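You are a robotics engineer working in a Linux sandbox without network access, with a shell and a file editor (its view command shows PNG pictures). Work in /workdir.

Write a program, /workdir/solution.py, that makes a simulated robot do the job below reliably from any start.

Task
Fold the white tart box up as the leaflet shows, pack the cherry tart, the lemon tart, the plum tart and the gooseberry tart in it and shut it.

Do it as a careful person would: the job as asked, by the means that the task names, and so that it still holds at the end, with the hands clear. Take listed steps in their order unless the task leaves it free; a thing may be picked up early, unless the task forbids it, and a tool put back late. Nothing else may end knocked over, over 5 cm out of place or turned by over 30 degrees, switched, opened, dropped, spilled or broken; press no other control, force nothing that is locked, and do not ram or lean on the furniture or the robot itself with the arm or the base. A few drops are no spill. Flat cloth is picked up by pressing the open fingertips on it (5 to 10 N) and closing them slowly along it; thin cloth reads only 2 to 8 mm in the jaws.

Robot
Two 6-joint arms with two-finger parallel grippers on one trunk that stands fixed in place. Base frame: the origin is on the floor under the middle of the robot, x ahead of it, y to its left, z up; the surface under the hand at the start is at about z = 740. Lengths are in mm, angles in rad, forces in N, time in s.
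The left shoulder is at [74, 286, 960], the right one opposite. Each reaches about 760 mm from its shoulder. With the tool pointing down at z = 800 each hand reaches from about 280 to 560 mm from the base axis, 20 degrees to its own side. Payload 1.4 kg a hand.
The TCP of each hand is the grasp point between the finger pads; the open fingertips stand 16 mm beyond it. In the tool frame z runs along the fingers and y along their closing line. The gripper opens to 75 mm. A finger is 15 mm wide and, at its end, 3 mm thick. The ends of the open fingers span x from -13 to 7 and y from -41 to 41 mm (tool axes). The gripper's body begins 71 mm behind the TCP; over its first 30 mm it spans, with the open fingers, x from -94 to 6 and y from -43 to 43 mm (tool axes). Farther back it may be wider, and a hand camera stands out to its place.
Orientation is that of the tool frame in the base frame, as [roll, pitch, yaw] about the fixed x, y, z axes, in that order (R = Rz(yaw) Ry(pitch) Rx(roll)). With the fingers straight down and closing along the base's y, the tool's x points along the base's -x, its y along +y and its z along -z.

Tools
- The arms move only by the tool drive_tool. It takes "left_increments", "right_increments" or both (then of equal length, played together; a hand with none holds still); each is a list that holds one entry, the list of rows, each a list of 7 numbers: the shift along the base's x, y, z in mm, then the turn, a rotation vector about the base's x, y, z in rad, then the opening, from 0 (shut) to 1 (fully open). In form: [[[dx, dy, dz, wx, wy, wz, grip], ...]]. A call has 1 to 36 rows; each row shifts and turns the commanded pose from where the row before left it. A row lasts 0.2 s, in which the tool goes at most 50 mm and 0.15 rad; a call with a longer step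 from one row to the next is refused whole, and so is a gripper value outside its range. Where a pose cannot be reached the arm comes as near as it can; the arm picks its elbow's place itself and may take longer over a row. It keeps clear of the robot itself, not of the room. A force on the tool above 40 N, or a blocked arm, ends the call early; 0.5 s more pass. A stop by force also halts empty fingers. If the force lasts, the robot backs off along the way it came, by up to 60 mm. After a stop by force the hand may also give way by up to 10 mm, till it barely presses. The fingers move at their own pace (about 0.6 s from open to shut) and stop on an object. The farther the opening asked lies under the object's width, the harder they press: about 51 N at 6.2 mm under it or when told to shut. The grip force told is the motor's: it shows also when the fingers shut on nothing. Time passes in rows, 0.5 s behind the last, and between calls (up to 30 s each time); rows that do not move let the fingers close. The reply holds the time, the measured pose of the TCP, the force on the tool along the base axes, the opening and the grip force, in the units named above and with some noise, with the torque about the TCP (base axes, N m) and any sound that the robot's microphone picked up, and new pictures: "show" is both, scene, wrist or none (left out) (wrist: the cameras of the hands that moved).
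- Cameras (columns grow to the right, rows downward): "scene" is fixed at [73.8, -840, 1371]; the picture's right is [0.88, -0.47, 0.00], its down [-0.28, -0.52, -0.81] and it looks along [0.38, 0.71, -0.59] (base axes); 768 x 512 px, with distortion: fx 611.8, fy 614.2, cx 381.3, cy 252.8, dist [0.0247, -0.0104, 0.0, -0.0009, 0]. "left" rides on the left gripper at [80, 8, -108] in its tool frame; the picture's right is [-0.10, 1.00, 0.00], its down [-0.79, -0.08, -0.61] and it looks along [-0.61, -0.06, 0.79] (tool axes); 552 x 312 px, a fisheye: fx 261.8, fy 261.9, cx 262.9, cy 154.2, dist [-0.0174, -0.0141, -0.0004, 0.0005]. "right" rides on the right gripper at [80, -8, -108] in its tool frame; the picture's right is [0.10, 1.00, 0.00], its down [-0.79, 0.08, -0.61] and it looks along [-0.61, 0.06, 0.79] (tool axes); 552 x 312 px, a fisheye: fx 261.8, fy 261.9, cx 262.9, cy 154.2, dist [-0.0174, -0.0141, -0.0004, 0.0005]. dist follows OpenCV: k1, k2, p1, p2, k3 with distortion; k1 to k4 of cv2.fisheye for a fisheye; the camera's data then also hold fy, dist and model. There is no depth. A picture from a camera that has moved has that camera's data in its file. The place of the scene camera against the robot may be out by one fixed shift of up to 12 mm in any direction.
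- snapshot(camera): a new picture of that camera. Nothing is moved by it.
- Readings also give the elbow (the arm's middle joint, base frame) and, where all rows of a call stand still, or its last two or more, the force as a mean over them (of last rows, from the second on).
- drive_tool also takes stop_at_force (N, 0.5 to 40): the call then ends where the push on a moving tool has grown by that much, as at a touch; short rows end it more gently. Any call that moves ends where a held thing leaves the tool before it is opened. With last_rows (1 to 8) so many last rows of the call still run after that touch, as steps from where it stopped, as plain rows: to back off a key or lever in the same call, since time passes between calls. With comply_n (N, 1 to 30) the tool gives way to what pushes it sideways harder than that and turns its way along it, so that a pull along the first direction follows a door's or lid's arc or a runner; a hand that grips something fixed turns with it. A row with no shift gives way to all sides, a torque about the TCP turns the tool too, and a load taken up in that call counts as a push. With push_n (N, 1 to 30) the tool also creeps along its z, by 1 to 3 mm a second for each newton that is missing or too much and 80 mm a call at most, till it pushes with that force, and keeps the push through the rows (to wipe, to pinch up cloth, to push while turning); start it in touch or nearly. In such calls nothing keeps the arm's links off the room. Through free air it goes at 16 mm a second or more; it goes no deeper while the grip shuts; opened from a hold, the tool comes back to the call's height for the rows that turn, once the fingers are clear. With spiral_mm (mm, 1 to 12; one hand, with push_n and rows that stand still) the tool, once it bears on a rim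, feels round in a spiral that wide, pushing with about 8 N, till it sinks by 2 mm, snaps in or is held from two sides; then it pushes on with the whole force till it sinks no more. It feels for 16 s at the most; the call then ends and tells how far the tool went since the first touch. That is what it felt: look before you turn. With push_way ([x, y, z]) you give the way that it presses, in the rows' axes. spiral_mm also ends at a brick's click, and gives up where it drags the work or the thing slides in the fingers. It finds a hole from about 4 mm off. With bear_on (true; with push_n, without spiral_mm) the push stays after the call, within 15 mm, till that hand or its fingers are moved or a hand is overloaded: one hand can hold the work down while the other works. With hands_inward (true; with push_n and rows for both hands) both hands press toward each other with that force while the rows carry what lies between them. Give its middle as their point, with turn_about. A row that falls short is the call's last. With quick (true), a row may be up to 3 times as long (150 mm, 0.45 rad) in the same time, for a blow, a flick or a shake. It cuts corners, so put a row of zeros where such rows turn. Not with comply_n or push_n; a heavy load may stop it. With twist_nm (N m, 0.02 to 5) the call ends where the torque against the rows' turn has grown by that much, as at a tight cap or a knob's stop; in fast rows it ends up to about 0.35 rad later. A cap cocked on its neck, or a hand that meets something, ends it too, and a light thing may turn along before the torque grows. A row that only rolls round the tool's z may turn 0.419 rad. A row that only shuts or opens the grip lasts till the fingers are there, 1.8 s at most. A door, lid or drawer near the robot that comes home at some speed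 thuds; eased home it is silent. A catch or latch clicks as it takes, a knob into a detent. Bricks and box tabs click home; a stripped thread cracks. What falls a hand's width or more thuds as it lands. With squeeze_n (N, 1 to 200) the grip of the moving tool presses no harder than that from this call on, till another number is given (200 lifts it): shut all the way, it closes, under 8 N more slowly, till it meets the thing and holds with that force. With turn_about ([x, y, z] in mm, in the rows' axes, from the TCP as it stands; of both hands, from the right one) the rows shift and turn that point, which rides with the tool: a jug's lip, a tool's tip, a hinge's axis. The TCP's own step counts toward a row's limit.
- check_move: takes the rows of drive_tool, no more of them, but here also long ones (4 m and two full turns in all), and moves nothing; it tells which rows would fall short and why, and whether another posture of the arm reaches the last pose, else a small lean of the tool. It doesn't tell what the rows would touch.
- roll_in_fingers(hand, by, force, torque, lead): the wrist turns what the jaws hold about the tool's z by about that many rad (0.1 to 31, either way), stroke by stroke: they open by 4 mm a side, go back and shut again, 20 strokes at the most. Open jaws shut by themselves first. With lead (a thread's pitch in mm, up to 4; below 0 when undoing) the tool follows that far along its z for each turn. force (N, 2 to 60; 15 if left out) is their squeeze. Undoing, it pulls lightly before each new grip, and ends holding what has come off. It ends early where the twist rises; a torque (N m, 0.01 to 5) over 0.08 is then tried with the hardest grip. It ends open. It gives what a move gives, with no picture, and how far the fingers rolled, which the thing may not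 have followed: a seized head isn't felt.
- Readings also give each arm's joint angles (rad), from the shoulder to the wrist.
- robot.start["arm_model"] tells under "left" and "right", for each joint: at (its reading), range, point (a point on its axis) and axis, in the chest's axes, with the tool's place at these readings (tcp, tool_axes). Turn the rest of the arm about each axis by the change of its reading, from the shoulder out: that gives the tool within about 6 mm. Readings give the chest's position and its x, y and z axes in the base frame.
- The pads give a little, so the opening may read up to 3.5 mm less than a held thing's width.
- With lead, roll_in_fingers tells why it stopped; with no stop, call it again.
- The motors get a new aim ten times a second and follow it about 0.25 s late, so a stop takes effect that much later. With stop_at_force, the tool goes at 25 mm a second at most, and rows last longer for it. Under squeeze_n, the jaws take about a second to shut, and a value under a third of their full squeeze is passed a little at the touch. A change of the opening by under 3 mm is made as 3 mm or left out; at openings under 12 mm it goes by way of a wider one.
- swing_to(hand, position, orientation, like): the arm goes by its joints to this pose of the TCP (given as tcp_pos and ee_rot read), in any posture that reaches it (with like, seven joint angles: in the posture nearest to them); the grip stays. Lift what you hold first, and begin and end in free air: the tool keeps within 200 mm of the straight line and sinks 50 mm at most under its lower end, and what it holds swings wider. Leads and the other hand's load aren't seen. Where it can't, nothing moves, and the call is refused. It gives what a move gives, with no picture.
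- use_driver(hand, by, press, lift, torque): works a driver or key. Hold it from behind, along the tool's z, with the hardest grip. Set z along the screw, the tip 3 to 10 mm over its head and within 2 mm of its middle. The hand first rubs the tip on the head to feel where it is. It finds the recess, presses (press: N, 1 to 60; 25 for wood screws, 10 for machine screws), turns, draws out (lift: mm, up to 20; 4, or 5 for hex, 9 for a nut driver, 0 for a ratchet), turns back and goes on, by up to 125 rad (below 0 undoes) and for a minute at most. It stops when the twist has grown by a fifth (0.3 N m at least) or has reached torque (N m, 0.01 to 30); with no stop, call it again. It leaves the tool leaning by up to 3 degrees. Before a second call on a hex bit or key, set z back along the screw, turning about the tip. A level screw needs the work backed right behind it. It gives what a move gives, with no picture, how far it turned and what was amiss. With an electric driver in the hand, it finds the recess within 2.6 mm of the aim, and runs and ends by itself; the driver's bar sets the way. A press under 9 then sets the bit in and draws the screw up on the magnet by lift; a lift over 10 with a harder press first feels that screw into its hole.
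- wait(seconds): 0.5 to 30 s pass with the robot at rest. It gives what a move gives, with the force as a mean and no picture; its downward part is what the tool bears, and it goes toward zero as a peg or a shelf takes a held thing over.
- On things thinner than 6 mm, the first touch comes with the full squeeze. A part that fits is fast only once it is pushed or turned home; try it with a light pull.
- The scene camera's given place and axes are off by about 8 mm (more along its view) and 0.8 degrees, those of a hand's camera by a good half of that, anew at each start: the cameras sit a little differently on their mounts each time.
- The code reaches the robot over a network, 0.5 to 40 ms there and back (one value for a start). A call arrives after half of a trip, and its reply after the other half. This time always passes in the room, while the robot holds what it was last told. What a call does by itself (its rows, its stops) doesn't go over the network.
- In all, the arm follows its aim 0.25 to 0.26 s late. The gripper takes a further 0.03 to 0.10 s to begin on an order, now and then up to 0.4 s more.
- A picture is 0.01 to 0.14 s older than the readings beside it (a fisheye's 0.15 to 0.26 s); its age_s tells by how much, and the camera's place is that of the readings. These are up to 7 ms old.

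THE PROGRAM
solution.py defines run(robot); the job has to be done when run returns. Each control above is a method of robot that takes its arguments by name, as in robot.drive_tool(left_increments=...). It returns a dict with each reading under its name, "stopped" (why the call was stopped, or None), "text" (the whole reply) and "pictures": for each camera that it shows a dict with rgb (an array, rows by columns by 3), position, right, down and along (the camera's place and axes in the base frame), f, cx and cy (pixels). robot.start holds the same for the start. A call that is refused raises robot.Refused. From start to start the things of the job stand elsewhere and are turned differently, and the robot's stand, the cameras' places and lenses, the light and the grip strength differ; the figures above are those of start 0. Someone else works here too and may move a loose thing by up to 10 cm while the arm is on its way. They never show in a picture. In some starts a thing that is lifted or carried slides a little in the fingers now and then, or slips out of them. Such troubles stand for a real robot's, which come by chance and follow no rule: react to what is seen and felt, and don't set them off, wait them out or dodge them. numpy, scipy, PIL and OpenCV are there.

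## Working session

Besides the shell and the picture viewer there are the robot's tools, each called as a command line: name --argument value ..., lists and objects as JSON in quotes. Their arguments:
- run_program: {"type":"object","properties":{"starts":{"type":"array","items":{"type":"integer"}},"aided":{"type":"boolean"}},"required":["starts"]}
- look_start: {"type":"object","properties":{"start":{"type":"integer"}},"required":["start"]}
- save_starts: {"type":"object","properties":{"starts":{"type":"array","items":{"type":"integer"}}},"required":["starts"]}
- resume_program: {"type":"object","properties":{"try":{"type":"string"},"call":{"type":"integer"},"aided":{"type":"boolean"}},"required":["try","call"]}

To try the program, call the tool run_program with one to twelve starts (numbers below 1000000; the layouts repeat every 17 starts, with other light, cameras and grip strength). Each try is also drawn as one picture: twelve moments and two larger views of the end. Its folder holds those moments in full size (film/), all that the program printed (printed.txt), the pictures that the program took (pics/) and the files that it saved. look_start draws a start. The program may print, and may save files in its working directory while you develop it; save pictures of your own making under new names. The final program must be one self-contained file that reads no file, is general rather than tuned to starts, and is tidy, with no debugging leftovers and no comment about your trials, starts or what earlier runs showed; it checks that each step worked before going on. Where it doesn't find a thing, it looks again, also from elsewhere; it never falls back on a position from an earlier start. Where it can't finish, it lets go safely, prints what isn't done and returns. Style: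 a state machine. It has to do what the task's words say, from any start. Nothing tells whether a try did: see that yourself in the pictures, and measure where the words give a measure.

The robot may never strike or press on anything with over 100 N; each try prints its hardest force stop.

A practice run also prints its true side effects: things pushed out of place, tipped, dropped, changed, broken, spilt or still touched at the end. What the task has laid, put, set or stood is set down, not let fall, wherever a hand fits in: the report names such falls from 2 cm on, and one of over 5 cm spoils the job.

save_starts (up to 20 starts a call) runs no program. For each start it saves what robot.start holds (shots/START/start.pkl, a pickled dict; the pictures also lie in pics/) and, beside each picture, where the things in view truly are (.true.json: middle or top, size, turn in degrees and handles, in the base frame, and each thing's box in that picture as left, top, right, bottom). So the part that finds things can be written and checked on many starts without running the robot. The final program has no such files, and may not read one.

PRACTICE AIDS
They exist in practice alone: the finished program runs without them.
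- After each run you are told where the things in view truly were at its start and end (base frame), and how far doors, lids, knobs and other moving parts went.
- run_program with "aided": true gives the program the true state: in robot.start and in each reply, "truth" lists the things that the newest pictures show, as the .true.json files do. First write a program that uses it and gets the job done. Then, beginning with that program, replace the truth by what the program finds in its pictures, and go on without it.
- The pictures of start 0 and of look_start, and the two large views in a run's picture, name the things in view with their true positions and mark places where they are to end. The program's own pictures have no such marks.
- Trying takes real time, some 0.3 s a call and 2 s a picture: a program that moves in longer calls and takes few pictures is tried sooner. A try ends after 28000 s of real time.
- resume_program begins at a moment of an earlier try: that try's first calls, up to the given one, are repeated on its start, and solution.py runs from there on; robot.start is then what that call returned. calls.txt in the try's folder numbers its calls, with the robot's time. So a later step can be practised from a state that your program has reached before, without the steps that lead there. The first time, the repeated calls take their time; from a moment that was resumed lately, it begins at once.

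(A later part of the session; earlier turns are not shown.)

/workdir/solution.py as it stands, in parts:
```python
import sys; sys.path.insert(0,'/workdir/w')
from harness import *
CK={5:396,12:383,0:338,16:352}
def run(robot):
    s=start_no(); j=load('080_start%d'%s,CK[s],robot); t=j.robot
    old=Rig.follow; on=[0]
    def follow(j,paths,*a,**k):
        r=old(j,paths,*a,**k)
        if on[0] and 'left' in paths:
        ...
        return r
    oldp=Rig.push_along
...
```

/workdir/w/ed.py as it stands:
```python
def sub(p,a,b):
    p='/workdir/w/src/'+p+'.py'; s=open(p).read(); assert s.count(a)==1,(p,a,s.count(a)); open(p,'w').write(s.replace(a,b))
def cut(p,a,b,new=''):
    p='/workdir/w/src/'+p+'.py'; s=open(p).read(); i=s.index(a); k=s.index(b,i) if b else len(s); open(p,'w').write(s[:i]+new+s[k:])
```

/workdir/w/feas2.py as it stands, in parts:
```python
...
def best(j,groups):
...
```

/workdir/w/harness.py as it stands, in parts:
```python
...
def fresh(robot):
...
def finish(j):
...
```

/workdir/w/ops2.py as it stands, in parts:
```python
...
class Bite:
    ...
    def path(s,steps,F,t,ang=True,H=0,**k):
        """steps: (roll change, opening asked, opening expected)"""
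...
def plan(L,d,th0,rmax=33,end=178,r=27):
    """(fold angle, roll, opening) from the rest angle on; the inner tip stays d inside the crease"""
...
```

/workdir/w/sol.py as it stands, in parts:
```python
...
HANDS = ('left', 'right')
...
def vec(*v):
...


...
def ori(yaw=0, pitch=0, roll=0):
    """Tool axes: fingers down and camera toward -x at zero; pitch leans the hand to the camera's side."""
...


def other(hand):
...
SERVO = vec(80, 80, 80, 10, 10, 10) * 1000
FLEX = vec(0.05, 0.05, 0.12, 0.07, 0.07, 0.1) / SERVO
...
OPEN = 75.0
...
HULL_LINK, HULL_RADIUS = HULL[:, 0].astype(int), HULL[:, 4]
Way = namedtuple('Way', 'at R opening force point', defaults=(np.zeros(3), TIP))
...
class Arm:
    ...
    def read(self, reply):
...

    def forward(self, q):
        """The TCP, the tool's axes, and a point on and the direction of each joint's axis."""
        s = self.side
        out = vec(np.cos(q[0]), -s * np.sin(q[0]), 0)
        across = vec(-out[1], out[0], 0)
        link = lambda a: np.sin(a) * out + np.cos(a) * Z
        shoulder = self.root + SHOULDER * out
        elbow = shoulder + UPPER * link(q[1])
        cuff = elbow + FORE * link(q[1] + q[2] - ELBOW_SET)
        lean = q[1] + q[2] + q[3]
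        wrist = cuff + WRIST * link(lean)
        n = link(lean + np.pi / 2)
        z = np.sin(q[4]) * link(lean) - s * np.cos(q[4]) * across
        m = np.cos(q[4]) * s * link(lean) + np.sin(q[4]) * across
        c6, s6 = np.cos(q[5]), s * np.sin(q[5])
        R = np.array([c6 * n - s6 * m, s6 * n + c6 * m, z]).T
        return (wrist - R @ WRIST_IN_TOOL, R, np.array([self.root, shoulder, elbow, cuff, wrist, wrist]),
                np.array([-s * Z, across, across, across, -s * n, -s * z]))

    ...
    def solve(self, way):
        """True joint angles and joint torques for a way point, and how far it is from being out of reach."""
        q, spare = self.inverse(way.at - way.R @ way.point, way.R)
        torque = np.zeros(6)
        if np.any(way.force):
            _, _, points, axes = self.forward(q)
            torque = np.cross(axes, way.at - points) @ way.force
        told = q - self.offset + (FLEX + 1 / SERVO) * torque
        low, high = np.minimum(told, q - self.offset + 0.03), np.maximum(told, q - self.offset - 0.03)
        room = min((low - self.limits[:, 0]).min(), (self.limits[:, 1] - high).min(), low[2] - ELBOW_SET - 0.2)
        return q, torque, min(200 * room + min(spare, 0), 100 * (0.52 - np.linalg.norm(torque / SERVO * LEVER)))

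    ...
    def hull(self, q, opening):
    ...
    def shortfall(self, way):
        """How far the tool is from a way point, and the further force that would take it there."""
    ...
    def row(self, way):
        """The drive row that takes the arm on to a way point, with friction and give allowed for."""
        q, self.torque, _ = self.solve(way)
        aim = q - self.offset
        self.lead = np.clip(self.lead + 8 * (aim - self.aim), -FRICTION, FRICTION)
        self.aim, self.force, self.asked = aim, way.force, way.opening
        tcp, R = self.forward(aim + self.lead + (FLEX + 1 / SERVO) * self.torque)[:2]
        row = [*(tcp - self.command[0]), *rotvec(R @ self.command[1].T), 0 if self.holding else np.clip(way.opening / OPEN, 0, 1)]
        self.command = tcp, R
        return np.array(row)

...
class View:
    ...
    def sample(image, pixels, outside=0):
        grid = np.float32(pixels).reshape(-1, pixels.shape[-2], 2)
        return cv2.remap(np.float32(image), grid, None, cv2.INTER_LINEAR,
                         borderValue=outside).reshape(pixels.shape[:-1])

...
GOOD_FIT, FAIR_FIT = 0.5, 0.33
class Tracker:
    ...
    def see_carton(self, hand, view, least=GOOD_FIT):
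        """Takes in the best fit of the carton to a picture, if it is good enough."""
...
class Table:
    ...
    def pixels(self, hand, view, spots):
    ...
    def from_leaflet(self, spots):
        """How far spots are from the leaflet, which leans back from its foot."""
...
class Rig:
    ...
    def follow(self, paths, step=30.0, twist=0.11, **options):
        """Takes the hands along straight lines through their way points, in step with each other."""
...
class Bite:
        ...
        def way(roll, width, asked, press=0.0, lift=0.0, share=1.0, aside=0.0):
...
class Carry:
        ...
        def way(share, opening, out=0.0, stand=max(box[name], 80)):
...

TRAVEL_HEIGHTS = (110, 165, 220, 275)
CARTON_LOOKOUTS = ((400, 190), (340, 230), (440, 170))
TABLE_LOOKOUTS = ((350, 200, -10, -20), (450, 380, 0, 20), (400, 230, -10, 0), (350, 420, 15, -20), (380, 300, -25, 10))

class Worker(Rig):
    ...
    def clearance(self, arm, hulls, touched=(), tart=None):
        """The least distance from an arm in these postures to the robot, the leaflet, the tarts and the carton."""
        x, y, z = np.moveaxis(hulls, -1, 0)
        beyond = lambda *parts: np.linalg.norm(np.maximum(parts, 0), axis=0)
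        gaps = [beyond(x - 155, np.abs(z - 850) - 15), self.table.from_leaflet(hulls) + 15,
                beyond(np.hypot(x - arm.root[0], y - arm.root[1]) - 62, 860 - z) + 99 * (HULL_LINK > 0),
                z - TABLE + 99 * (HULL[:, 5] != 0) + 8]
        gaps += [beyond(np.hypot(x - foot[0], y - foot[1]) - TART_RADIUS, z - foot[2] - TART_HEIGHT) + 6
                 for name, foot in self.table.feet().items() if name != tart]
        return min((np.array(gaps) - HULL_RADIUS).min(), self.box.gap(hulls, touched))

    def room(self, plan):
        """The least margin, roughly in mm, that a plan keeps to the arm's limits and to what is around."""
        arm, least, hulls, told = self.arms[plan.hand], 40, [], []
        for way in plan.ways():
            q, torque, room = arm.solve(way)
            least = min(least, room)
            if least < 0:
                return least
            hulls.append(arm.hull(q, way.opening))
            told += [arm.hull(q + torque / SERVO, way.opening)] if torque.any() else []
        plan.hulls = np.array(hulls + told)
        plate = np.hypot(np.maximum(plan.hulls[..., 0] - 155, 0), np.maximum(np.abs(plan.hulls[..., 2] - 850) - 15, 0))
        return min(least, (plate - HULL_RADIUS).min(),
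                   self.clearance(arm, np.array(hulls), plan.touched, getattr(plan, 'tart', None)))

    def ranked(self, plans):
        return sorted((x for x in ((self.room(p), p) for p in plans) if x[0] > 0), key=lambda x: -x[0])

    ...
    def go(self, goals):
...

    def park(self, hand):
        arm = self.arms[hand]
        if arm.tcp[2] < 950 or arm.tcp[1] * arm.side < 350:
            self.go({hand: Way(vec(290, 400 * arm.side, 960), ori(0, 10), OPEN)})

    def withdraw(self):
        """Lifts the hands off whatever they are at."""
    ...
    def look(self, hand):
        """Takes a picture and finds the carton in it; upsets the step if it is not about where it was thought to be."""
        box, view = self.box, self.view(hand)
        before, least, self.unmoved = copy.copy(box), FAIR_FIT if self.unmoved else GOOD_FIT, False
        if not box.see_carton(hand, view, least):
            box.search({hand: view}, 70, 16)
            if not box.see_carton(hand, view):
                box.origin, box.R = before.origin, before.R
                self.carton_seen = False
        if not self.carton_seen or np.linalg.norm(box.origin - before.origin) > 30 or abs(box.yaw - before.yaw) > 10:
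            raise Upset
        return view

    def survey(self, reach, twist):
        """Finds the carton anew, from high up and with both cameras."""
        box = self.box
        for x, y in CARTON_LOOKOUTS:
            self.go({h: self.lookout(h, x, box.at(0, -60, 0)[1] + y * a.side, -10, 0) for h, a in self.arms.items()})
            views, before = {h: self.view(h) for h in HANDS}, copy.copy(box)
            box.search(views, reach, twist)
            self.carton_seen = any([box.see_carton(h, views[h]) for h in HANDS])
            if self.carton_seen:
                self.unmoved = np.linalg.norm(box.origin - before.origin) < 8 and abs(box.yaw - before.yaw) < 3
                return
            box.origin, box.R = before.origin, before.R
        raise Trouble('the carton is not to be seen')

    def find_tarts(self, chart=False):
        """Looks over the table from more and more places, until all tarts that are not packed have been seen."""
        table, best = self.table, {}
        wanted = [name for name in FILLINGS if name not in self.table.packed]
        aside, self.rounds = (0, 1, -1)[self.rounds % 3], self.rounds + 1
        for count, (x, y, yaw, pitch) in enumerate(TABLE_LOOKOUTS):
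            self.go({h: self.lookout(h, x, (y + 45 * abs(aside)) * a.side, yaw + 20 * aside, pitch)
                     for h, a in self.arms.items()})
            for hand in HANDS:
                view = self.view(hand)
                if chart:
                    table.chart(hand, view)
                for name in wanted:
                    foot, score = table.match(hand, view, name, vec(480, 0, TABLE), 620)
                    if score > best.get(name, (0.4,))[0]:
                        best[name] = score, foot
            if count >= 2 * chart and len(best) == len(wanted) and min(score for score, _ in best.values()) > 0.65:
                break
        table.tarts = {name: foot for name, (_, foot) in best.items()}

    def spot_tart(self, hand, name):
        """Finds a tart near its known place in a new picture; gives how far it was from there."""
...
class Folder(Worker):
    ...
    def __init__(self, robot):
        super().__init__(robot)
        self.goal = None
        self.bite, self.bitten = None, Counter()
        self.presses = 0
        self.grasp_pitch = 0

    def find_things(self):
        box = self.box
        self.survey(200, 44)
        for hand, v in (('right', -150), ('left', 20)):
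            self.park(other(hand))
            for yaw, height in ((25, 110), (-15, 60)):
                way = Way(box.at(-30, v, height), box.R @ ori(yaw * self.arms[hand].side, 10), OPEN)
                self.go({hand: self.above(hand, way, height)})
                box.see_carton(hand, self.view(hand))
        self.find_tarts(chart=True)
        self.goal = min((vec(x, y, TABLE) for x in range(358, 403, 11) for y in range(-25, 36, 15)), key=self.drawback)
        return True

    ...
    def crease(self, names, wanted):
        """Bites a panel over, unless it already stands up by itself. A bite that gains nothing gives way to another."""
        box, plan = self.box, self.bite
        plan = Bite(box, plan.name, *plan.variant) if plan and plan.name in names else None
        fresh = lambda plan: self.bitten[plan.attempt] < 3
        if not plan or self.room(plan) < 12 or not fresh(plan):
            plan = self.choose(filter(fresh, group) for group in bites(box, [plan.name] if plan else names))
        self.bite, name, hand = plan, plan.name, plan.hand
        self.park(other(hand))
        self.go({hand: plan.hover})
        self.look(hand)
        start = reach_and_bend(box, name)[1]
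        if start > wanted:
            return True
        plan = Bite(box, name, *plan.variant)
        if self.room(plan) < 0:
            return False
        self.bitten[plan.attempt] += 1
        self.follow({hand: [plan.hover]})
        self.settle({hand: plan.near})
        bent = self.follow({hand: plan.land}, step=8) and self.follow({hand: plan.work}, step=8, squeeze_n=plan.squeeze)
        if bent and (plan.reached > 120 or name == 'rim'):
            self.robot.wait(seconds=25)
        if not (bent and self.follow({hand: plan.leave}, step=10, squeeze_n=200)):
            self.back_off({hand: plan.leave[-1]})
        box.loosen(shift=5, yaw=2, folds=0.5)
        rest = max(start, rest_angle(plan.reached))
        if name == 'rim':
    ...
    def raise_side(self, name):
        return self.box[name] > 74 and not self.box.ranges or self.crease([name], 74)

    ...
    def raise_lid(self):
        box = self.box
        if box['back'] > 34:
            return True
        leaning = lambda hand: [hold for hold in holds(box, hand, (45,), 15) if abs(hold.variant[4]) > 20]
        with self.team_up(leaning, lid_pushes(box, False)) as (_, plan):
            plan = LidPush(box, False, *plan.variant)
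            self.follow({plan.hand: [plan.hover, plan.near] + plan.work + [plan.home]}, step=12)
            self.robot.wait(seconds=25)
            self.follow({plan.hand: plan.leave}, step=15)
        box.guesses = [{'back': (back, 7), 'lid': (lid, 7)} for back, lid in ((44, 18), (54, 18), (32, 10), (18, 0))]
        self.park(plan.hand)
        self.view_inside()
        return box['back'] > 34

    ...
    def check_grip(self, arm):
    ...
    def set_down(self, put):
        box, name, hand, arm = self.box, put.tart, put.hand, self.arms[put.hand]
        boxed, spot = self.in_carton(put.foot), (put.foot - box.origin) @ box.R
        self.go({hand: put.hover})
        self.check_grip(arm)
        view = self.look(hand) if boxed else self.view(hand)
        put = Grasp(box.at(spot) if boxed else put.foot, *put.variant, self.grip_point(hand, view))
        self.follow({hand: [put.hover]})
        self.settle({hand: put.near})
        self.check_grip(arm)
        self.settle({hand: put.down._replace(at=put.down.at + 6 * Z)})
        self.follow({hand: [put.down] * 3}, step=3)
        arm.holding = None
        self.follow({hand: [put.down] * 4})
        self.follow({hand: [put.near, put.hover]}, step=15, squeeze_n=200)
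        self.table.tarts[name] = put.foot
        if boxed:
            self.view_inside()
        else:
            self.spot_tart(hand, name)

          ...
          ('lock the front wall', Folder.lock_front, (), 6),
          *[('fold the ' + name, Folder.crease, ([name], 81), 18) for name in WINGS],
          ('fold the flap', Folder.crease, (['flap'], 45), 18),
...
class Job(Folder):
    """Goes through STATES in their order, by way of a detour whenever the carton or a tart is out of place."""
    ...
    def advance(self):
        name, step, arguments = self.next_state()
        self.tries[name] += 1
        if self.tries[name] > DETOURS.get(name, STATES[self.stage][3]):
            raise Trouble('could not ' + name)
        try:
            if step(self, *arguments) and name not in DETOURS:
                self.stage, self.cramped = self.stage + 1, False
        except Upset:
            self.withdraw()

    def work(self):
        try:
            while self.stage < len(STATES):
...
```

```bash
cd /workdir/w; export OMP_NUM_THREADS=1 OPENBLAS_NUM_THREADS=1; python3 - <<'E'
from ed import *
sub('b_see',"""        grid = np.float32(pixels).reshape(-1, pixels.shape[-2], 2)
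""","""        if not pixels.size:
            return np.zeros(pixels.shape[:-1])
        grid = np.float32(pixels).reshape(-1, pixels.shape[-2], 2)
""")
sub('e_job',"TABLE_LOOKOUTS = ((350, 200, -10, -20), (450, 380, 0, 20), (400, 230, -10, 0), (350, 420, 15, -20), (380, 300, -25, 10))",
"""TABLE_LOOKOUTS = ((350, 200, -10, -20), (260, 300, 0, -20), (450, 380, 0, 20), (400, 230, -10, 0),
                  (350, 420, 15, -20), (480, 250, 0, 30), (380, 300, -25, 10))""")
sub('e_job',"count >= 2 * chart","count >= 3 * chart")
sub('e_job','''TRAVEL_HEIGHTS =''','''def beyond(*parts):
    return np.linalg.norm(np.maximum(parts, 0), axis=0)


TRAVEL_HEIGHTS =''')
sub('e_job','''to the robot, the leaflet, the tarts and the carton."""
        x, y, z = np.moveaxis(hulls, -1, 0)
        beyond = lambda *parts: np.linalg.norm(np.maximum(parts, 0), axis=0)
        gaps = [beyond(x - 155, np.abs(z - 850) - 15), self.table.from_leaflet(hulls) + 15,
''','''to its shoulder, the leaflet, the tarts and the carton."""
        x, y, z = np.moveaxis(hulls, -1, 0)
        gaps = [self.table.from_leaflet(hulls) + 15,
''')
cut('e_job',"            told += [arm.hull(q + torque / SERVO","    def ranked",'''            told += [arm.hull(arm.told(q, torque), way.opening)] if torque.any() else []
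        plan.hulls = np.array(hulls + told)
        trunk = beyond(plan.hulls[..., 0] - 170, np.abs(plan.hulls[..., 2] - 825) - 40) - HULL_RADIUS
        return min(least, trunk.min(), self.clearance(arm, np.array(hulls), plan.touched, getattr(plan, 'tart', None)))

''')
sub('a_arm','''    def forward(self, q):''','''    def told(self, q, torque):
        """The joint angles to ask for, so that the joints stand at q under these torques."""
        return q - self.offset + (FLEX + 1 / SERVO) * torque

    def forward(self, q):''')
sub('a_arm',"        told = q - self.offset + (FLEX + 1 / SERVO) * torque\n","        told = self.told(q, torque)\n")
sub('a_arm',"self.forward(aim + self.lead + (FLEX + 1 / SERVO) * self.torque)[:2]","self.forward(self.told(q, self.torque) + self.lead)[:2]")
sub('f_steps',"range(358, 403, 11)","range(369, 403, 11)")
# parking
sub('e_job','''    def park(self, hand):
        arm = self.arms[hand]
        if arm.tcp[2] < 950 or arm.tcp[1] * arm.side < 350:
            self.go({hand: Way(vec(290, 400 * arm.side, 960), ori(0, 10), OPEN)})
''','''    def park(self, *hands):
        goals = {h: Way(vec(290, 400 * arm.side, 960), ori(0, 10), OPEN) for h, arm in self.arms.items()
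                 if h in hands and (arm.tcp[2] < 950 or arm.tcp[1] * arm.side < 350)}
        if goals:
            self.go(goals)
''')
sub('e_job','''        before, least, self.unmoved = copy.copy(box), FAIR_FIT if self.unmoved else GOOD_FIT, False
        if not box.see_carton(hand, view, least):''','''        before = copy.copy(box)
        if not box.see_carton(hand, view, FAIR_FIT if self.unmoved else GOOD_FIT):''')
sub('e_job','''abs(box.yaw - before.yaw) < 3
                return
''','''abs(box.yaw - before.yaw) < 3
                return self.park(*HANDS)
''')
sub('e_job','''        table.tarts = {name: foot for name, (_, foot) in best.items()}
''','''        table.tarts = {name: foot for name, (_, foot) in best.items()}
        self.park(*HANDS)
''')
sub('f_steps','''            self.withdraw()

    def work''','''            self.withdraw()
        self.unmoved &= step is Job.survey

    def work''')
sub('f_steps','''        self.go({hand: put.hover})
        self.check_grip(arm)
        view''','''        self.park(other(hand))
        self.go({hand: put.hover})
        self.check_grip(arm)
        view''')
sub('f_steps','''        self.follow({hand: [put.down] * 3}, step=3)
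        arm.holding = None
''','''        self.follow({hand: [put.down] * 3}, step=3)
        if np.linalg.norm(arm.shortfall(put.down)[0]) > 12:
            raise Upset
        arm.holding = None
''')
sub('f_steps',"""[{'back': (back, 7), 'lid': (lid, 7)} for back, lid in ((44, 18), (54, 18), (32, 10), (18, 0))]""","""[{'back': (back, 7), 'lid': (15, 8)} for back in (44, 54, 32, 18)]""")
sub('f_steps','''        if start > wanted:
            return True
''','''        if start > wanted - 2 * self.topped_up[name, wanted]:
            return True
''')
sub('f_steps','''        self.bitten[plan.attempt] += 1
''','''        self.bitten[plan.attempt] += 1
        self.topped_up[name, wanted] += start > wanted - 8
''')
sub('f_steps',"self.bite, self.bitten = None, Counter()","self.bite, self.bitten, self.topped_up = None, Counter(), Counter()")
sub('f_steps','''"""Bites a panel over, unless it already stands up by itself. A bite that gains nothing gives way to another."""''','''"""Bites a panel over, unless it already stands up by itself.

        A bite that gains nothing gives way to another, and a panel that stays just short is let be in the end.
        """''')
sub('f_steps',"self.box[name] > 74 and not self.box.ranges or self.crease([name], 74)","self.box[name] > 78 and not self.box.ranges or self.crease([name], 78)")
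sub('f_steps',"([name], 81)","([name], 83)")
E
cat build.py; (for n in 0 2 4 6 8 10 12 14 16; do python3 dry2.py $n; done > d1.txt 2>&1 &  for n in 1 3 5 7 9 11 13 15; do python3 dry2.py $n; done > d2.txt 2>&1; wait); grep -h "!call\|NO PLAN\|UPSET\|Stopped\|Error\|dry done" d1.txt d2.txt | cut -c1-150 | head -70
```

```text
import glob
src=''.join(open(f).read() for f in sorted(glob.glob('/workdir/w/src/*.py')))
open('/workdir/w/sol.py','w').write(src)
NameError: name 'np' is not defined
2 dry done 602 calls 4298 rows 8 s
4 dry done 636 calls 4583 rows 9 s
6 dry done 585 calls 4240 rows 7 s
8 dry done 607 calls 4377 rows 7 s
10 dry done 600 calls 4459 rows 8 s
12 dry done 600 calls 4360 rows 8 s
14 dry done 587 calls 4252 rows 7 s
16 dry done 586 calls 4290 rows 7 s
1 dry done 577 calls 4175 rows 7 s
3 dry done 582 calls 4254 rows 7 s
5 dry done 598 calls 4363 rows 9 s
7 dry done 585 calls 4270 rows 8 s
9 dry done 585 calls 4264 rows 7 s
11 dry done 562 calls 4136 rows 8 s
13 dry done 558 calls 4085 rows 7 s
15 dry done 556 calls 4091 rows 7 s
```

```bash
cd /workdir/w; export OMP_NUM_THREADS=1 OPENBLAS_NUM_THREADS=1; cat > build.py <<'E'
import glob,os
src=''.join(open(f).read() for f in sorted(glob.glob('/workdir/w/src/*.py')))
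if not os.path.exists('/workdir/w/sol.py') or open('/workdir/w/sol.py').read()!=src:
    open('/workdir/w/sol.py.%d'%os.getpid(),'w').write(src); os.replace('/workdir/w/sol.py.%d'%os.getpid(),'/workdir/w/sol.py')
E
python3 dry2.py 0 | grep "!call\|NO PLAN\|UPSET\|Stopped\|Error\|dry done"; grep -h "room" d1.txt d2.txt | awk '{print $2}' | sort -n | head -20 | tr '\n' ' '; grep -h "room [0-9] " d1.txt d2.txt | sort | uniq -c | sort -rn | head; cat > /workdir/w/devrun.py <<'E'
import sys; sys.path.insert(0,'/workdir/w')
from harness import *
def run(robot):
    j=fresh(robot); j.work(); finish(j)
E
cp devrun.py ../solution.py
```

```text
0 dry done 573 calls 4255 rows 7 s
8 8 8 8 8 8 8 8 8 8 8 8 8 8 8 8 14 14 14 14      16     room 8 (left,45,-70,5,-28,15) (right,5)
```

run_program --starts '[17,19,20,22,23,24,25,27,29,30,32,33]' --aided true

```text
start 17: the program ran to its end; ended at 1629 s after 786 calls; force stops 0; side effects: none; picture: runs/087_start17/film.png
truly, at the start (base frame, mm): white tart box middle [400.0, -35.0, 741.0], turned 166.0 degrees; cherry tart middle [277.0, 249.0, 750.0], turned 91.0 degrees; white tart box inside top [400.0, -37.0, 743.0], turned 166.0 degrees; lemon tart middle [389.0, 315.0, 750.0], turned 48.0 degrees; plum tart middle [322.0, -435.0, 750.0], turned 148.0 degrees; gooseberry tart middle [442.0, -520.0, 750.0], turned 14.0 degrees; white tart box right front ear middle [322.0, 99.0, 741.0], turned to -0.0 degrees (shut 90.0, open 0.0); white tart box lid middle [349.0, -248.0, 741.0], turned to 0.0 degrees (shut 90.0, open 0.0); white tart box right lid wing middle [254.0, -229.0, 741.0], turned to 0.0 degrees (shut 90.0, open 0.0); white tart box front wall middle [426.0, 74.0, 741.0], turned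 to -0.0 degrees (shut 90.0, open 0.0); white tart box lid flap middle [325.0, -348.0, 741.0], turned to 0.0 degrees (shut 90.0, open 0.0); white tart box right side middle [296.0, -10.0, 741.0], turned to -0.0 degrees (shut 90.0, open 0.0); white tart box wall top middle [433.0, 102.0, 741.0], turned to -0.0 degrees (shut 90.0, open 0.0); white tart box inner wall middle [440.0, 130.0, 741.0], turned to -0.0 degrees (shut 90.0, open 0.0); white tart box back wall middle [374.0, -144.0, 741.0], turned to -0.0 degrees (shut 90.0, open 0.0); white tart box right back ear middle [270.0, -119.0, 741.0], turned to 0.0 degrees (shut 90.0, open 0.0)
truly, at the end (base frame, mm): white tart box middle [383.0, 0.0, 741.0], turned 175.0 degrees; white tart box inside top [383.0, -2.0, 743.0], turned 175.0 degrees; white tart box wall top middle [390.0, 83.0, 793.0], turned to 80.5 degrees (shut 90.0, open 0.0); white tart box front wall middle [390.0, 86.0, 767.0], turned to 89.5 degrees (shut 90.0, open 0.0); white tart box inner wall middle [390.0, 79.0, 768.0], turned to 98.6 degrees (shut 90.0, open 0.0); white tart box lid flap middle [390.0, 75.0, 769.0], turned to 86.6 degrees (shut 90.0, open 0.0); white tart box right back ear middle [324.0, -79.0, 767.0], turned to 89.6 degrees (shut 90.0, open 0.0); white tart box back wall middle [376.0, -88.0, 767.0], turned to 87.6 degrees (shut 90.0, open 0.0); white tart box right side middle [302.0, 6.0, 767.0], turned to 89.4 degrees (shut 90.0, open 0.0); white tart box right lid wing middle [306.0, 2.0, 772.0], turned to 88.8 degrees (shut 90.0, open 0.0); white tart box lid middle [383.0, -7.0, 791.0], turned to 93.1 degrees (shut 90.0, open 0.0)
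truly, parts that move: white tart box right front ear turns from 90 (shut) to 0 (open) degrees: -0 at the start, -0 to 152.9 on the way, 89.6 at the end; white tart box lid turns from 90 (shut) to 0 (open) degrees: 0 at the start, -6.5 to 93.1 on the way, 93.1 at the end; white tart box right lid wing turns from 90 (shut) to 0 (open) degrees: 0 at the start, 0 to 152.6 on the way, 88.8 at the end; white tart box front wall turns from 90 (shut) to 0 (open) degrees: -0 at the start, -0.5 to 90.6 on the way, 89.5 at the end; white tart box lid flap turns from 90 (shut) to 0 (open) degrees: 0 at the start, 0 to 111.2 on the way, 86.6 at the end; white tart box right side turns from 90 (shut) to 0 (open) degrees: -0 at the start, -0 to 132.7 on the way, 89.4 at the end; white tart box wall top turns from 90 (shut) to 0 (open) degrees: -0 at the start, -0.6 to 81.7 on the way, 80.5 at the end; white tart box inner wall turns from 90 (shut) to 0 (open) degrees: -0 at the start, -0 to 133.9 on the way, 98.6 at the end
The box is folded, packed and shut.

start 19: the program ran to its end; ended at 1843 s after 981 calls; force stops 1, the hardest at 40 N; side effects: none; picture: runs/087_start19/film.png
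truly, at the start (base frame, mm): white tart box middle [396.0, 153.0, 741.0], turned -174.0 degrees; cherry tart middle [507.0, 485.0, 750.0], turned 120.0 degrees; white tart box inside top [396.0, 152.0, 743.0], turned -174.0 degrees; lemon tart middle [518.0, 394.0, 750.0], turned -88.0 degrees; plum tart middle [448.0, -249.0, 750.0], turned -151.0 degrees; gooseberry tart middle [342.0, -296.0, 750.0], turned -133.0 degrees; white tart box right lid wing middle [322.0, -78.0, 741.0], turned to 0.0 degrees (shut 90.0, open 0.0); white tart box right side middle [289.0, 142.0, 741.0], turned to -0.0 degrees (shut 90.0, open 0.0); white tart box right front ear middle [278.0, 254.0, 741.0], turned to -0.0 degrees (shut 90.0, open 0.0); white tart box right back ear middle [301.0, 31.0, 741.0], turned to 0.0 degrees (shut 90.0, open 0.0); white tart box front wall middle [384.0, 265.0, 741.0], turned to -0.0 degrees (shut 90.0, open 0.0); white tart box lid middle [418.0, -65.0, 741.0], turned to 0.0 degrees (shut 90.0, open 0.0); white tart box wall top middle [382.0, 294.0, 741.0], turned to -0.0 degrees (shut 90.0, open 0.0); white tart box back wall middle [407.0, 42.0, 741.0], turned to -0.0 degrees (shut 90.0, open 0.0); white tart box inner wall middle [379.0, 322.0, 741.0], turned to -0.0 degrees (shut 90.0, open 0.0); white tart box lid flap middle [429.0, -167.0, 741.0], turned to 0.0 degrees (shut 90.0, open 0.0)
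truly, at the end (base frame, mm): white tart box middle [376.0, 0.0, 741.0], turned -174.0 degrees; white tart box wall top middle [367.0, 83.0, 793.0], turned to 88.9 degrees (shut 90.0, open 0.0); white tart box right back ear middle [332.0, -89.0, 767.0], turned to 89.5 degrees (shut 90.0, open 0.0); white tart box front wall middle [367.0, 86.0, 767.0], turned to 89.4 degrees (shut 90.0, open 0.0); white tart box back wall middle [386.0, -88.0, 767.0], turned to 87.5 degrees (shut 90.0, open 0.0); white tart box inner wall middle [367.0, 79.0, 767.0], turned to 90.3 degrees (shut 90.0, open 0.0); white tart box lid flap middle [368.0, 74.0, 771.0], turned to 87.1 degrees (shut 90.0, open 0.0); white tart box right lid wing middle [299.0, -13.0, 772.0], turned to 87.9 degrees (shut 90.0, open 0.0); white tart box right side middle [295.0, -9.0, 767.0], turned to 89.3 degrees (shut 90.0, open 0.0); white tart box lid middle [377.0, -8.0, 792.0], turned to 92.6 degrees (shut 90.0, open 0.0)
truly, parts that move: white tart box right lid wing turns from 90 (shut) to 0 (open) degrees: 0 at the start, 0 to 148.4 on the way, 87.9 at the end; white tart box right side turns from 90 (shut) to 0 (open) degrees: -0 at the start, -0 to 134.1 on the way, 89.3 at the end; white tart box right front ear turns from 90 (shut) to 0 (open) degrees: -0 at the start, -0.1 to 153.2 on the way, 89.6 at the end; white tart box right back ear turns from 90 (shut) to 0 (open) degrees: 0 at the start, -0.1 to 151.5 on the way, 89.5 at the end; white tart box front wall turns from 90 (shut) to 0 (open) degrees: -0 at the start, -1.9 to 90.7 on the way, 89.4 at the end; white tart box lid turns from 90 (shut) to 0 (open) degrees: 0 at the start, -3.6 to 92.6 on the way, 92.6 at the end; white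 tart box wall top turns from 90 (shut) to 0 (open) degrees: -0 at the start, -2.7 to 89.7 on the way, 88.9 at the end; white tart box back wall turns from 90 (shut) to 0 (open) degrees: -0 at the start, -0.5 to 90.5 on the way, 87.5 at the end
The box is folded, packed and shut.

start 20: the program ran to its end; ended at 1672 s after 852 calls; force stops 0; side effects: none; picture: runs/087_start20/film.png
truly, at the start (base frame, mm): white tart box middle [397.0, -11.0, 741.0], turned 150.0 degrees; cherry tart middle [326.0, 274.0, 750.0], turned 111.0 degrees; white tart box inside top [396.0, -13.0, 743.0], turned 150.0 degrees; lemon tart middle [484.0, 353.0, 750.0], turned 47.0 degrees; plum tart middle [375.0, -460.0, 750.0], turned 68.0 degrees; gooseberry tart middle [444.0, -302.0, 750.0], turned -10.0 degrees; white tart box right front ear middle [361.0, 140.0, 741.0], turned to -0.0 degrees (shut 90.0, open 0.0); white tart box right side middle [304.0, 43.0, 741.0], turned to 0.0 degrees (shut 90.0, open 0.0); white tart box front wall middle [454.0, 86.0, 741.0], turned to -0.0 degrees (shut 90.0, open 0.0); white tart box wall top middle [468.0, 111.0, 741.0], turned to -0.0 degrees (shut 90.0, open 0.0); white tart box inner wall middle [483.0, 135.0, 741.0], turned to -0.0 degrees (shut 90.0, open 0.0); white tart box right back ear middle [248.0, -53.0, 741.0], turned to 0.0 degrees (shut 90.0, open 0.0); white tart box back wall middle [340.0, -108.0, 741.0], turned to -0.0 degrees (shut 90.0, open 0.0); white tart box left front ear middle [546.0, 32.0, 741.0], turned to -0.0 degrees (shut 90.0, open 0.0); white tart box left side middle [489.0, -66.0, 741.0], turned to -0.0 degrees (shut 90.0, open 0.0); white tart box lid flap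 middle [233.0, -288.0, 741.0], turned to 0.0 degrees (shut 90.0, open 0.0)
truly, at the end (base frame, mm): white tart box middle [382.0, -27.0, 741.0], turned -177.0 degrees; white tart box inside top [382.0, -29.0, 743.0], turned -177.0 degrees; white tart box right back ear middle [333.0, -113.0, 767.0], turned to 89.5 degrees (shut 90.0, open 0.0); white tart box back wall middle [386.0, -114.0, 767.0], turned to 87.6 degrees (shut 90.0, open 0.0); white tart box wall top middle [378.0, 57.0, 793.0], turned to 88.0 degrees (shut 90.0, open 0.0); white tart box front wall middle [378.0, 60.0, 767.0], turned to 89.4 degrees (shut 90.0, open 0.0); white tart box inner wall middle [378.0, 53.0, 768.0], turned to 91.2 degrees (shut 90.0, open 0.0); white tart box lid flap middle [378.0, 48.0, 768.0], turned to 86.3 degrees (shut 90.0, open 0.0); white tart box right lid wing middle [305.0, -35.0, 771.0], turned to 87.9 degrees (shut 90.0, open 0.0); white tart box right side middle [301.0, -31.0, 767.0], turned to 89.4 degrees (shut 90.0, open 0.0); white tart box lid middle [383.0, -34.0, 791.0], turned to 93.5 degrees (shut 90.0, open 0.0)
truly, parts that move: white tart box right front ear turns from 90 (shut) to 0 (open) degrees: -0 at the start, -3.1 to 152.1 on the way, 89.6 at the end; white tart box right side turns from 90 (shut) to 0 (open) degrees: 0 at the start, 0 to 136 on the way, 89.4 at the end; white tart box front wall turns from 90 (shut) to 0 (open) degrees: -0 at the start, -0.7 to 90.6 on the way, 89.4 at the end; white tart box wall top turns from 90 (shut) to 0 (open) degrees: -0 at the start, -0.1 to 89.5 on the way, 88 at the end; white tart box inner wall turns from 90 (shut) to 0 (open) degrees: -0 at the start, -0 to 125.5 on the way,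 91.2 at the end; white tart box right back ear turns from 90 (shut) to 0 (open) degrees: 0 at the start, -3.1 to 151.3 on the way, 89.5 at the end; white tart box back wall turns from 90 (shut) to 0 (open) degrees: -0 at the start, -0.1 to 90.5 on the way, 87.6 at the end; white tart box left front ear turns from 90 (shut) to 0 (open) degrees: -0 at the start, -2.9 to 151.1 on the way, 89.6 at the end
The box is folded, packed and shut.

start 22: the program ran to its end; ended at 2374 s after 1503 calls; force stops 0; side effects: none; picture: runs/087_start22/film.png
truly, at the start (base frame, mm): white tart box middle [480.0, -38.0, 741.0], turned -174.0 degrees; cherry tart middle [453.0, 383.0, 750.0], turned -130.0 degrees; white tart box inside top [480.0, -40.0, 743.0], turned -174.0 degrees; lemon tart middle [583.0, 246.0, 750.0], turned 121.0 degrees; plum tart middle [340.0, -350.0, 750.0], turned 123.0 degrees; gooseberry tart middle [588.0, -476.0, 750.0], turned -50.0 degrees; white tart box right front ear middle [362.0, 63.0, 741.0], turned to -0.0 degrees (shut 90.0, open 0.0); white tart box wall top middle [466.0, 102.0, 741.0], turned to -0.0 degrees (shut 90.0, open 0.0); white tart box inner wall middle [463.0, 131.0, 741.0], turned to -0.0 degrees (shut 90.0, open 0.0); white tart box front wall middle [469.0, 74.0, 741.0], turned to -0.0 degrees (shut 90.0, open 0.0); white tart box right side middle [373.0, -49.0, 741.0], turned to -0.0 degrees (shut 90.0, open 0.0); white tart box right back ear middle [384.0, -160.0, 741.0], turned to 0.0 degrees (shut 90.0, open 0.0); white tart box right lid wing middle [405.0, -269.0, 741.0], turned to 0.0 degrees (shut 90.0, open 0.0); white tart box left front ear middle [576.0, 84.0, 741.0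], turned to -0.0 degrees (shut 90.0, open 0.0); white tart box back wall middle [491.0, -150.0, 741.0], turned to -0.0 degrees (shut 90.0, open 0.0); white tart box lid middle [501.0, -256.0, 741.0], turned to 0.0 degrees (shut 90.0, open 0.0)
truly, at the end (base frame, mm): white tart box middle [378.0, -2.0, 741.0], turned 178.0 degrees; cherry tart middle [352.0, 23.0, 753.0], turned 166.0 degrees; white tart box inside top [378.0, -3.0, 743.0], turned 178.0 degrees; lemon tart middle [347.0, -41.0, 753.0], turned -11.0 degrees; plum tart middle [367.0, -470.0, 750.0], turned 104.0 degrees; gooseberry tart middle [411.0, -40.0, 753.0], turned -80.0 degrees; white tart box lid flap middle [370.0, -208.0, 934.0], turned to 44.7 degrees (shut 90.0, open 0.0); white tart box right lid wing middle [294.0, -151.0, 859.0], turned to 87.2 degrees (shut 90.0, open 0.0); white tart box lid middle [372.0, -169.0, 845.0], turned to 14.2 degrees (shut 90.0, open 0.0); white tart box left lid wing middle [449.0, -157.0, 859.0], turned to 90.2 degrees (shut 90.0, open 0.0); white tart box wall top middle [382.0, 82.0, 793.0], turned to 79.7 degrees (shut 90.0, open 0.0); white tart box front wall middle [382.0, 85.0, 767.0], turned to 89.5 degrees (shut 90.0, open 0.0); white tart box inner wall middle [381.0, 78.0, 769.0], turned to 99.4 degrees (shut 90.0, open 0.0); white tart box back wall middle [374.0, -107.0, 759.0], turned to 43.2 degrees (shut 90.0, open 0.0); white tart box right back ear middle [321.0, -83.0, 768.0], turned to 90.0 degrees (shut 90.0, open 0.0); white tart box left back ear middle [428.0, -87.0, 767.0], turned to 90.0 degrees (shut 90.0, open 0.0)
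truly, parts that move: white tart box right front ear turns from 90 (shut) to 0 (open) degrees: -0 at the start, -0.1 to 151.9 on the way, 89.6 at the end; white tart box wall top turns from 90 (shut) to 0 (open) degrees: -0 at the start, -0.1 to 80 on the way, 79.7 at the end; white tart box inner wall turns from 90 (shut) to 0 (open) degrees: -0 at the start, -0 to 139 on the way, 99.4 at the end; white tart box front wall turns from 90 (shut) to 0 (open) degrees: -0 at the start, -0.2 to 90.9 on the way, 89.5 at the end; white tart box right side turns from 90 (shut) to 0 (open) degrees: -0 at the start, -0 to 134.2 on the way, 88.7 at the end; white tart box right back ear turns from 90 (shut) to 0 (open) degrees: 0 at the start, -0.1 to 151.2 on the way, 90 at the end; white tart box right lid wing turns from 90 (shut) to 0 (open) degrees: 0 at the start, 0 to 154.4 on the way, 87.2 at the end; white tart box left front ear turns from 90 (shut) to 0 (open) degrees: -0 at the start, -2.6 to 151.1 on the way, 89.6 at the end
Stopped: could not pack the tarts. Not done: pack the tarts, shut the lid, press the lid home.

start 23: the program ran to its end; ended at 1759 s after 939 calls; force stops 1, the hardest at 40 N; side effects: none; picture: runs/087_start23/film.png
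truly, at the start (base frame, mm): white tart box middle [347.0, 43.0, 741.0], turned 174.0 degrees; cherry tart middle [350.0, 306.0, 750.0], turned 8.0 degrees; white tart box inside top [347.0, 41.0, 743.0], turned 174.0 degrees; lemon tart middle [482.0, 314.0, 750.0], turned -10.0 degrees; plum tart middle [283.0, -355.0, 750.0], turned 31.0 degrees; gooseberry tart middle [433.0, -400.0, 750.0], turned -162.0 degrees; white tart box lid middle [325.0, -175.0, 741.0], turned to 0.0 degrees (shut 90.0, open 0.0); white tart box left lid wing middle [421.0, -188.0, 741.0], turned to 0.0 degrees (shut 90.0, open 0.0); white tart box back wall middle [336.0, -69.0, 741.0], turned to -0.0 degrees (shut 90.0, open 0.0); white tart box left back ear middle [442.0, -79.0, 741.0], turned to 0.0 degrees (shut 90.0, open 0.0); white tart box lid flap middle [315.0, -277.0, 741.0], turned to 0.0 degrees (shut 90.0, open 0.0); white tart box right lid wing middle [228.0, -169.0, 741.0], turned to 0.0 degrees (shut 90.0, open 0.0); white tart box right back ear middle [229.0, -57.0, 741.0], turned to 0.0 degrees (shut 90.0, open 0.0); white tart box left side middle [454.0, 32.0, 741.0], turned to -0.0 degrees (shut 90.0, open 0.0); white tart box right side middle [241.0, 54.0, 741.0], turned to -0.0 degrees (shut 90.0, open 0.0); leaflet middle [630.0, 50.0, 873.0], turned -94.0 degrees
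truly, at the end (base frame, mm): white tart box middle [372.0, 5.0, 741.0], turned -179.0 degrees; white tart box wall top middle [370.0, 89.0, 793.0], turned to 90.4 degrees (shut 90.0, open 0.0); white tart box front wall middle [370.0, 92.0, 767.0], turned to 89.4 degrees (shut 90.0, open 0.0); white tart box lid flap middle [370.0, 80.0, 776.0], turned to 88.3 degrees (shut 90.0, open 0.0); white tart box back wall middle [374.0, -83.0, 767.0], turned to 87.4 degrees (shut 90.0, open 0.0); white tart box right lid wing middle [295.0, 0.0, 775.0], turned to 87.8 degrees (shut 90.0, open 0.0); white tart box right side middle [290.0, 3.0, 767.0], turned to 89.2 degrees (shut 90.0, open 0.0); white tart box lid middle [372.0, -2.0, 795.0], turned to 91.1 degrees (shut 90.0, open 0.0)
truly, parts that move: white tart box lid turns from 90 (shut) to 0 (open) degrees: 0 at the start, -7.2 to 91.1 on the way, 91.1 at the end; white tart box left lid wing turns from 90 (shut) to 0 (open) degrees: 0 at the start, 0 to 152.7 on the way, 90.7 at the end; white tart box back wall turns from 90 (shut) to 0 (open) degrees: -0 at the start, -1.4 to 90.5 on the way, 87.4 at the end; white tart box left back ear turns from 90 (shut) to 0 (open) degrees: 0 at the start, -12.2 to 151.5 on the way, 89.4 at the end; white tart box lid flap turns from 90 (shut) to 0 (open) degrees: 0 at the start, 0 to 111.2 on the way, 88.3 at the end; white tart box right lid wing turns from 90 (shut) to 0 (open) degrees: 0 at the start, 0 to 151 on the way, 87.8 at the end; white tart box right back ear turns from 90 (shut) to 0 (open) degrees: 0 at the start, -2.2 to 151.4 on the way, 89.4 at the end; white tart box left side turns from 90 (shut) to 0 (open) degrees: -0 at the start, -0 to 140.5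 on the way, 89.2 at the end
The box is folded, packed and shut.

start 24: the program ran to its end; ended at 2078 s after 926 calls; force stops 1, the hardest at 40 N; side effects: none; picture: runs/087_start24/film.png
truly, at the start (base frame, mm): white tart box middle [479.0, 126.0, 741.0], turned -168.0 degrees; cherry tart middle [382.0, 394.0, 750.0], turned 69.0 degrees; white tart box inside top [479.0, 124.0, 743.0], turned -168.0 degrees; lemon tart middle [607.0, 351.0, 750.0], turned 92.0 degrees; plum tart middle [403.0, -309.0, 750.0], turned 112.0 degrees; gooseberry tart middle [490.0, -374.0, 750.0], turned 157.0 degrees; white tart box right front ear middle [352.0, 215.0, 741.0], turned to -0.0 degrees (shut 90.0, open 0.0); white tart box right side middle [374.0, 104.0, 741.0], turned to -0.0 degrees (shut 90.0, open 0.0); white tart box right lid wing middle [429.0, -112.0, 741.0], turned to 0.0 degrees (shut 90.0, open 0.0); white tart box front wall middle [457.0, 236.0, 741.0], turned to -0.0 degrees (shut 90.0, open 0.0); white tart box wall top middle [451.0, 264.0, 741.0], turned to -0.0 degrees (shut 90.0, open 0.0); white tart box right back ear middle [397.0, -5.0, 741.0], turned to 0.0 degrees (shut 90.0, open 0.0); white tart box inner wall middle [445.0, 292.0, 741.0], turned to -0.0 degrees (shut 90.0, open 0.0); white tart box lid middle [523.0, -89.0, 741.0], turned to 0.0 degrees (shut 90.0, open 0.0); white tart box back wall middle [502.0, 16.0, 741.0], turned to -0.0 degrees (shut 90.0, open 0.0); white tart box left front ear middle [561.0, 257.0, 741.0], turned to -0.0 degrees (shut 90.0, open 0.0)
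truly, at the end (base frame, mm): white tart box middle [377.0, 12.0, 741.0], turned -179.0 degrees; cherry tart middle [382.0, 394.0, 750.0], turned 69.0 degrees; white tart box inside top [377.0, 10.0, 743.0], turned -179.0 degrees; lemon tart middle [607.0, 351.0, 750.0], turned 92.0 degrees; plum tart middle [404.0, -428.0, 750.0], turned 103.0 degrees; gooseberry tart middle [504.0, -402.0, 750.0], turned 138.0 degrees; white tart box lid flap middle [380.0, -177.0, 921.0], turned to 52.3 degrees (shut 90.0, open 0.0); white tart box right lid wing middle [296.0, -142.0, 838.0], turned to 68.7 degrees (shut 90.0, open 0.0); white tart box lid middle [380.0, -156.0, 828.0], turned to 55.2 degrees (shut 90.0, open 0.0); white tart box left lid wing middle [464.0, -139.0, 838.0], turned to 68.5 degrees (shut 90.0, open 0.0); white tart box wall top middle [375.0, 95.0, 793.0], turned to 78.4 degrees (shut 90.0, open 0.0); white tart box front wall middle [375.0, 98.0, 767.0], turned to 89.6 degrees (shut 90.0, open 0.0); white tart box inner wall middle [376.0, 91.0, 769.0], turned to 100.6 degrees (shut 90.0, open 0.0); white tart box back wall middle [379.0, -100.0, 747.0], turned to 12.2 degrees (shut 90.0, open 0.0); white tart box right back ear middle [325.0, -73.0, 768.0], turned to 90.0 degrees (shut 90.0, open 0.0); white tart box left back ear middle [433.0, -78.0, 767.0], turned to 75.1 degrees (shut 90.0, open 0.0)
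truly, parts that move: white tart box right front ear turns from 90 (shut) to 0 (open) degrees: -0 at the start, -0.9 to 151.6 on the way, 89.9 at the end; white tart box right side turns from 90 (shut) to 0 (open) degrees: -0 at the start, -0 to 134.7 on the way, 88.5 at the end; white tart box right lid wing turns from 90 (shut) to 0 (open) degrees: 0 at the start, 0 to 142.2 on the way, 68.7 at the end; white tart box front wall turns from 90 (shut) to 0 (open) degrees: -0 at the start, -0 to 91.2 on the way, 89.6 at the end; white tart box wall top turns from 90 (shut) to 0 (open) degrees: -0 at the start, -6 to 83.9 on the way, 78.4 at the end; white tart box right back ear turns from 90 (shut) to 0 (open) degrees: 0 at the start, -0.9 to 150.7 on the way, 90 at the end; white tart box inner wall turns from 90 (shut) to 0 (open) degrees: -0 at the start, -0 to 125.8 on the way, 100.6 at the end; white tart box lid turns from 90 (shut) to 0 (open) degrees: 0 at the start, 0 to 102 on the way, 55.2 at the end
Stopped: could not raise the lid. Not done: raise the lid, pack the tarts, shut the lid, press the lid home.

start 25: the program ran to its end; ended at 1833 s after 905 calls; force stops 0; side effects: none; picture: runs/087_start25/film.png
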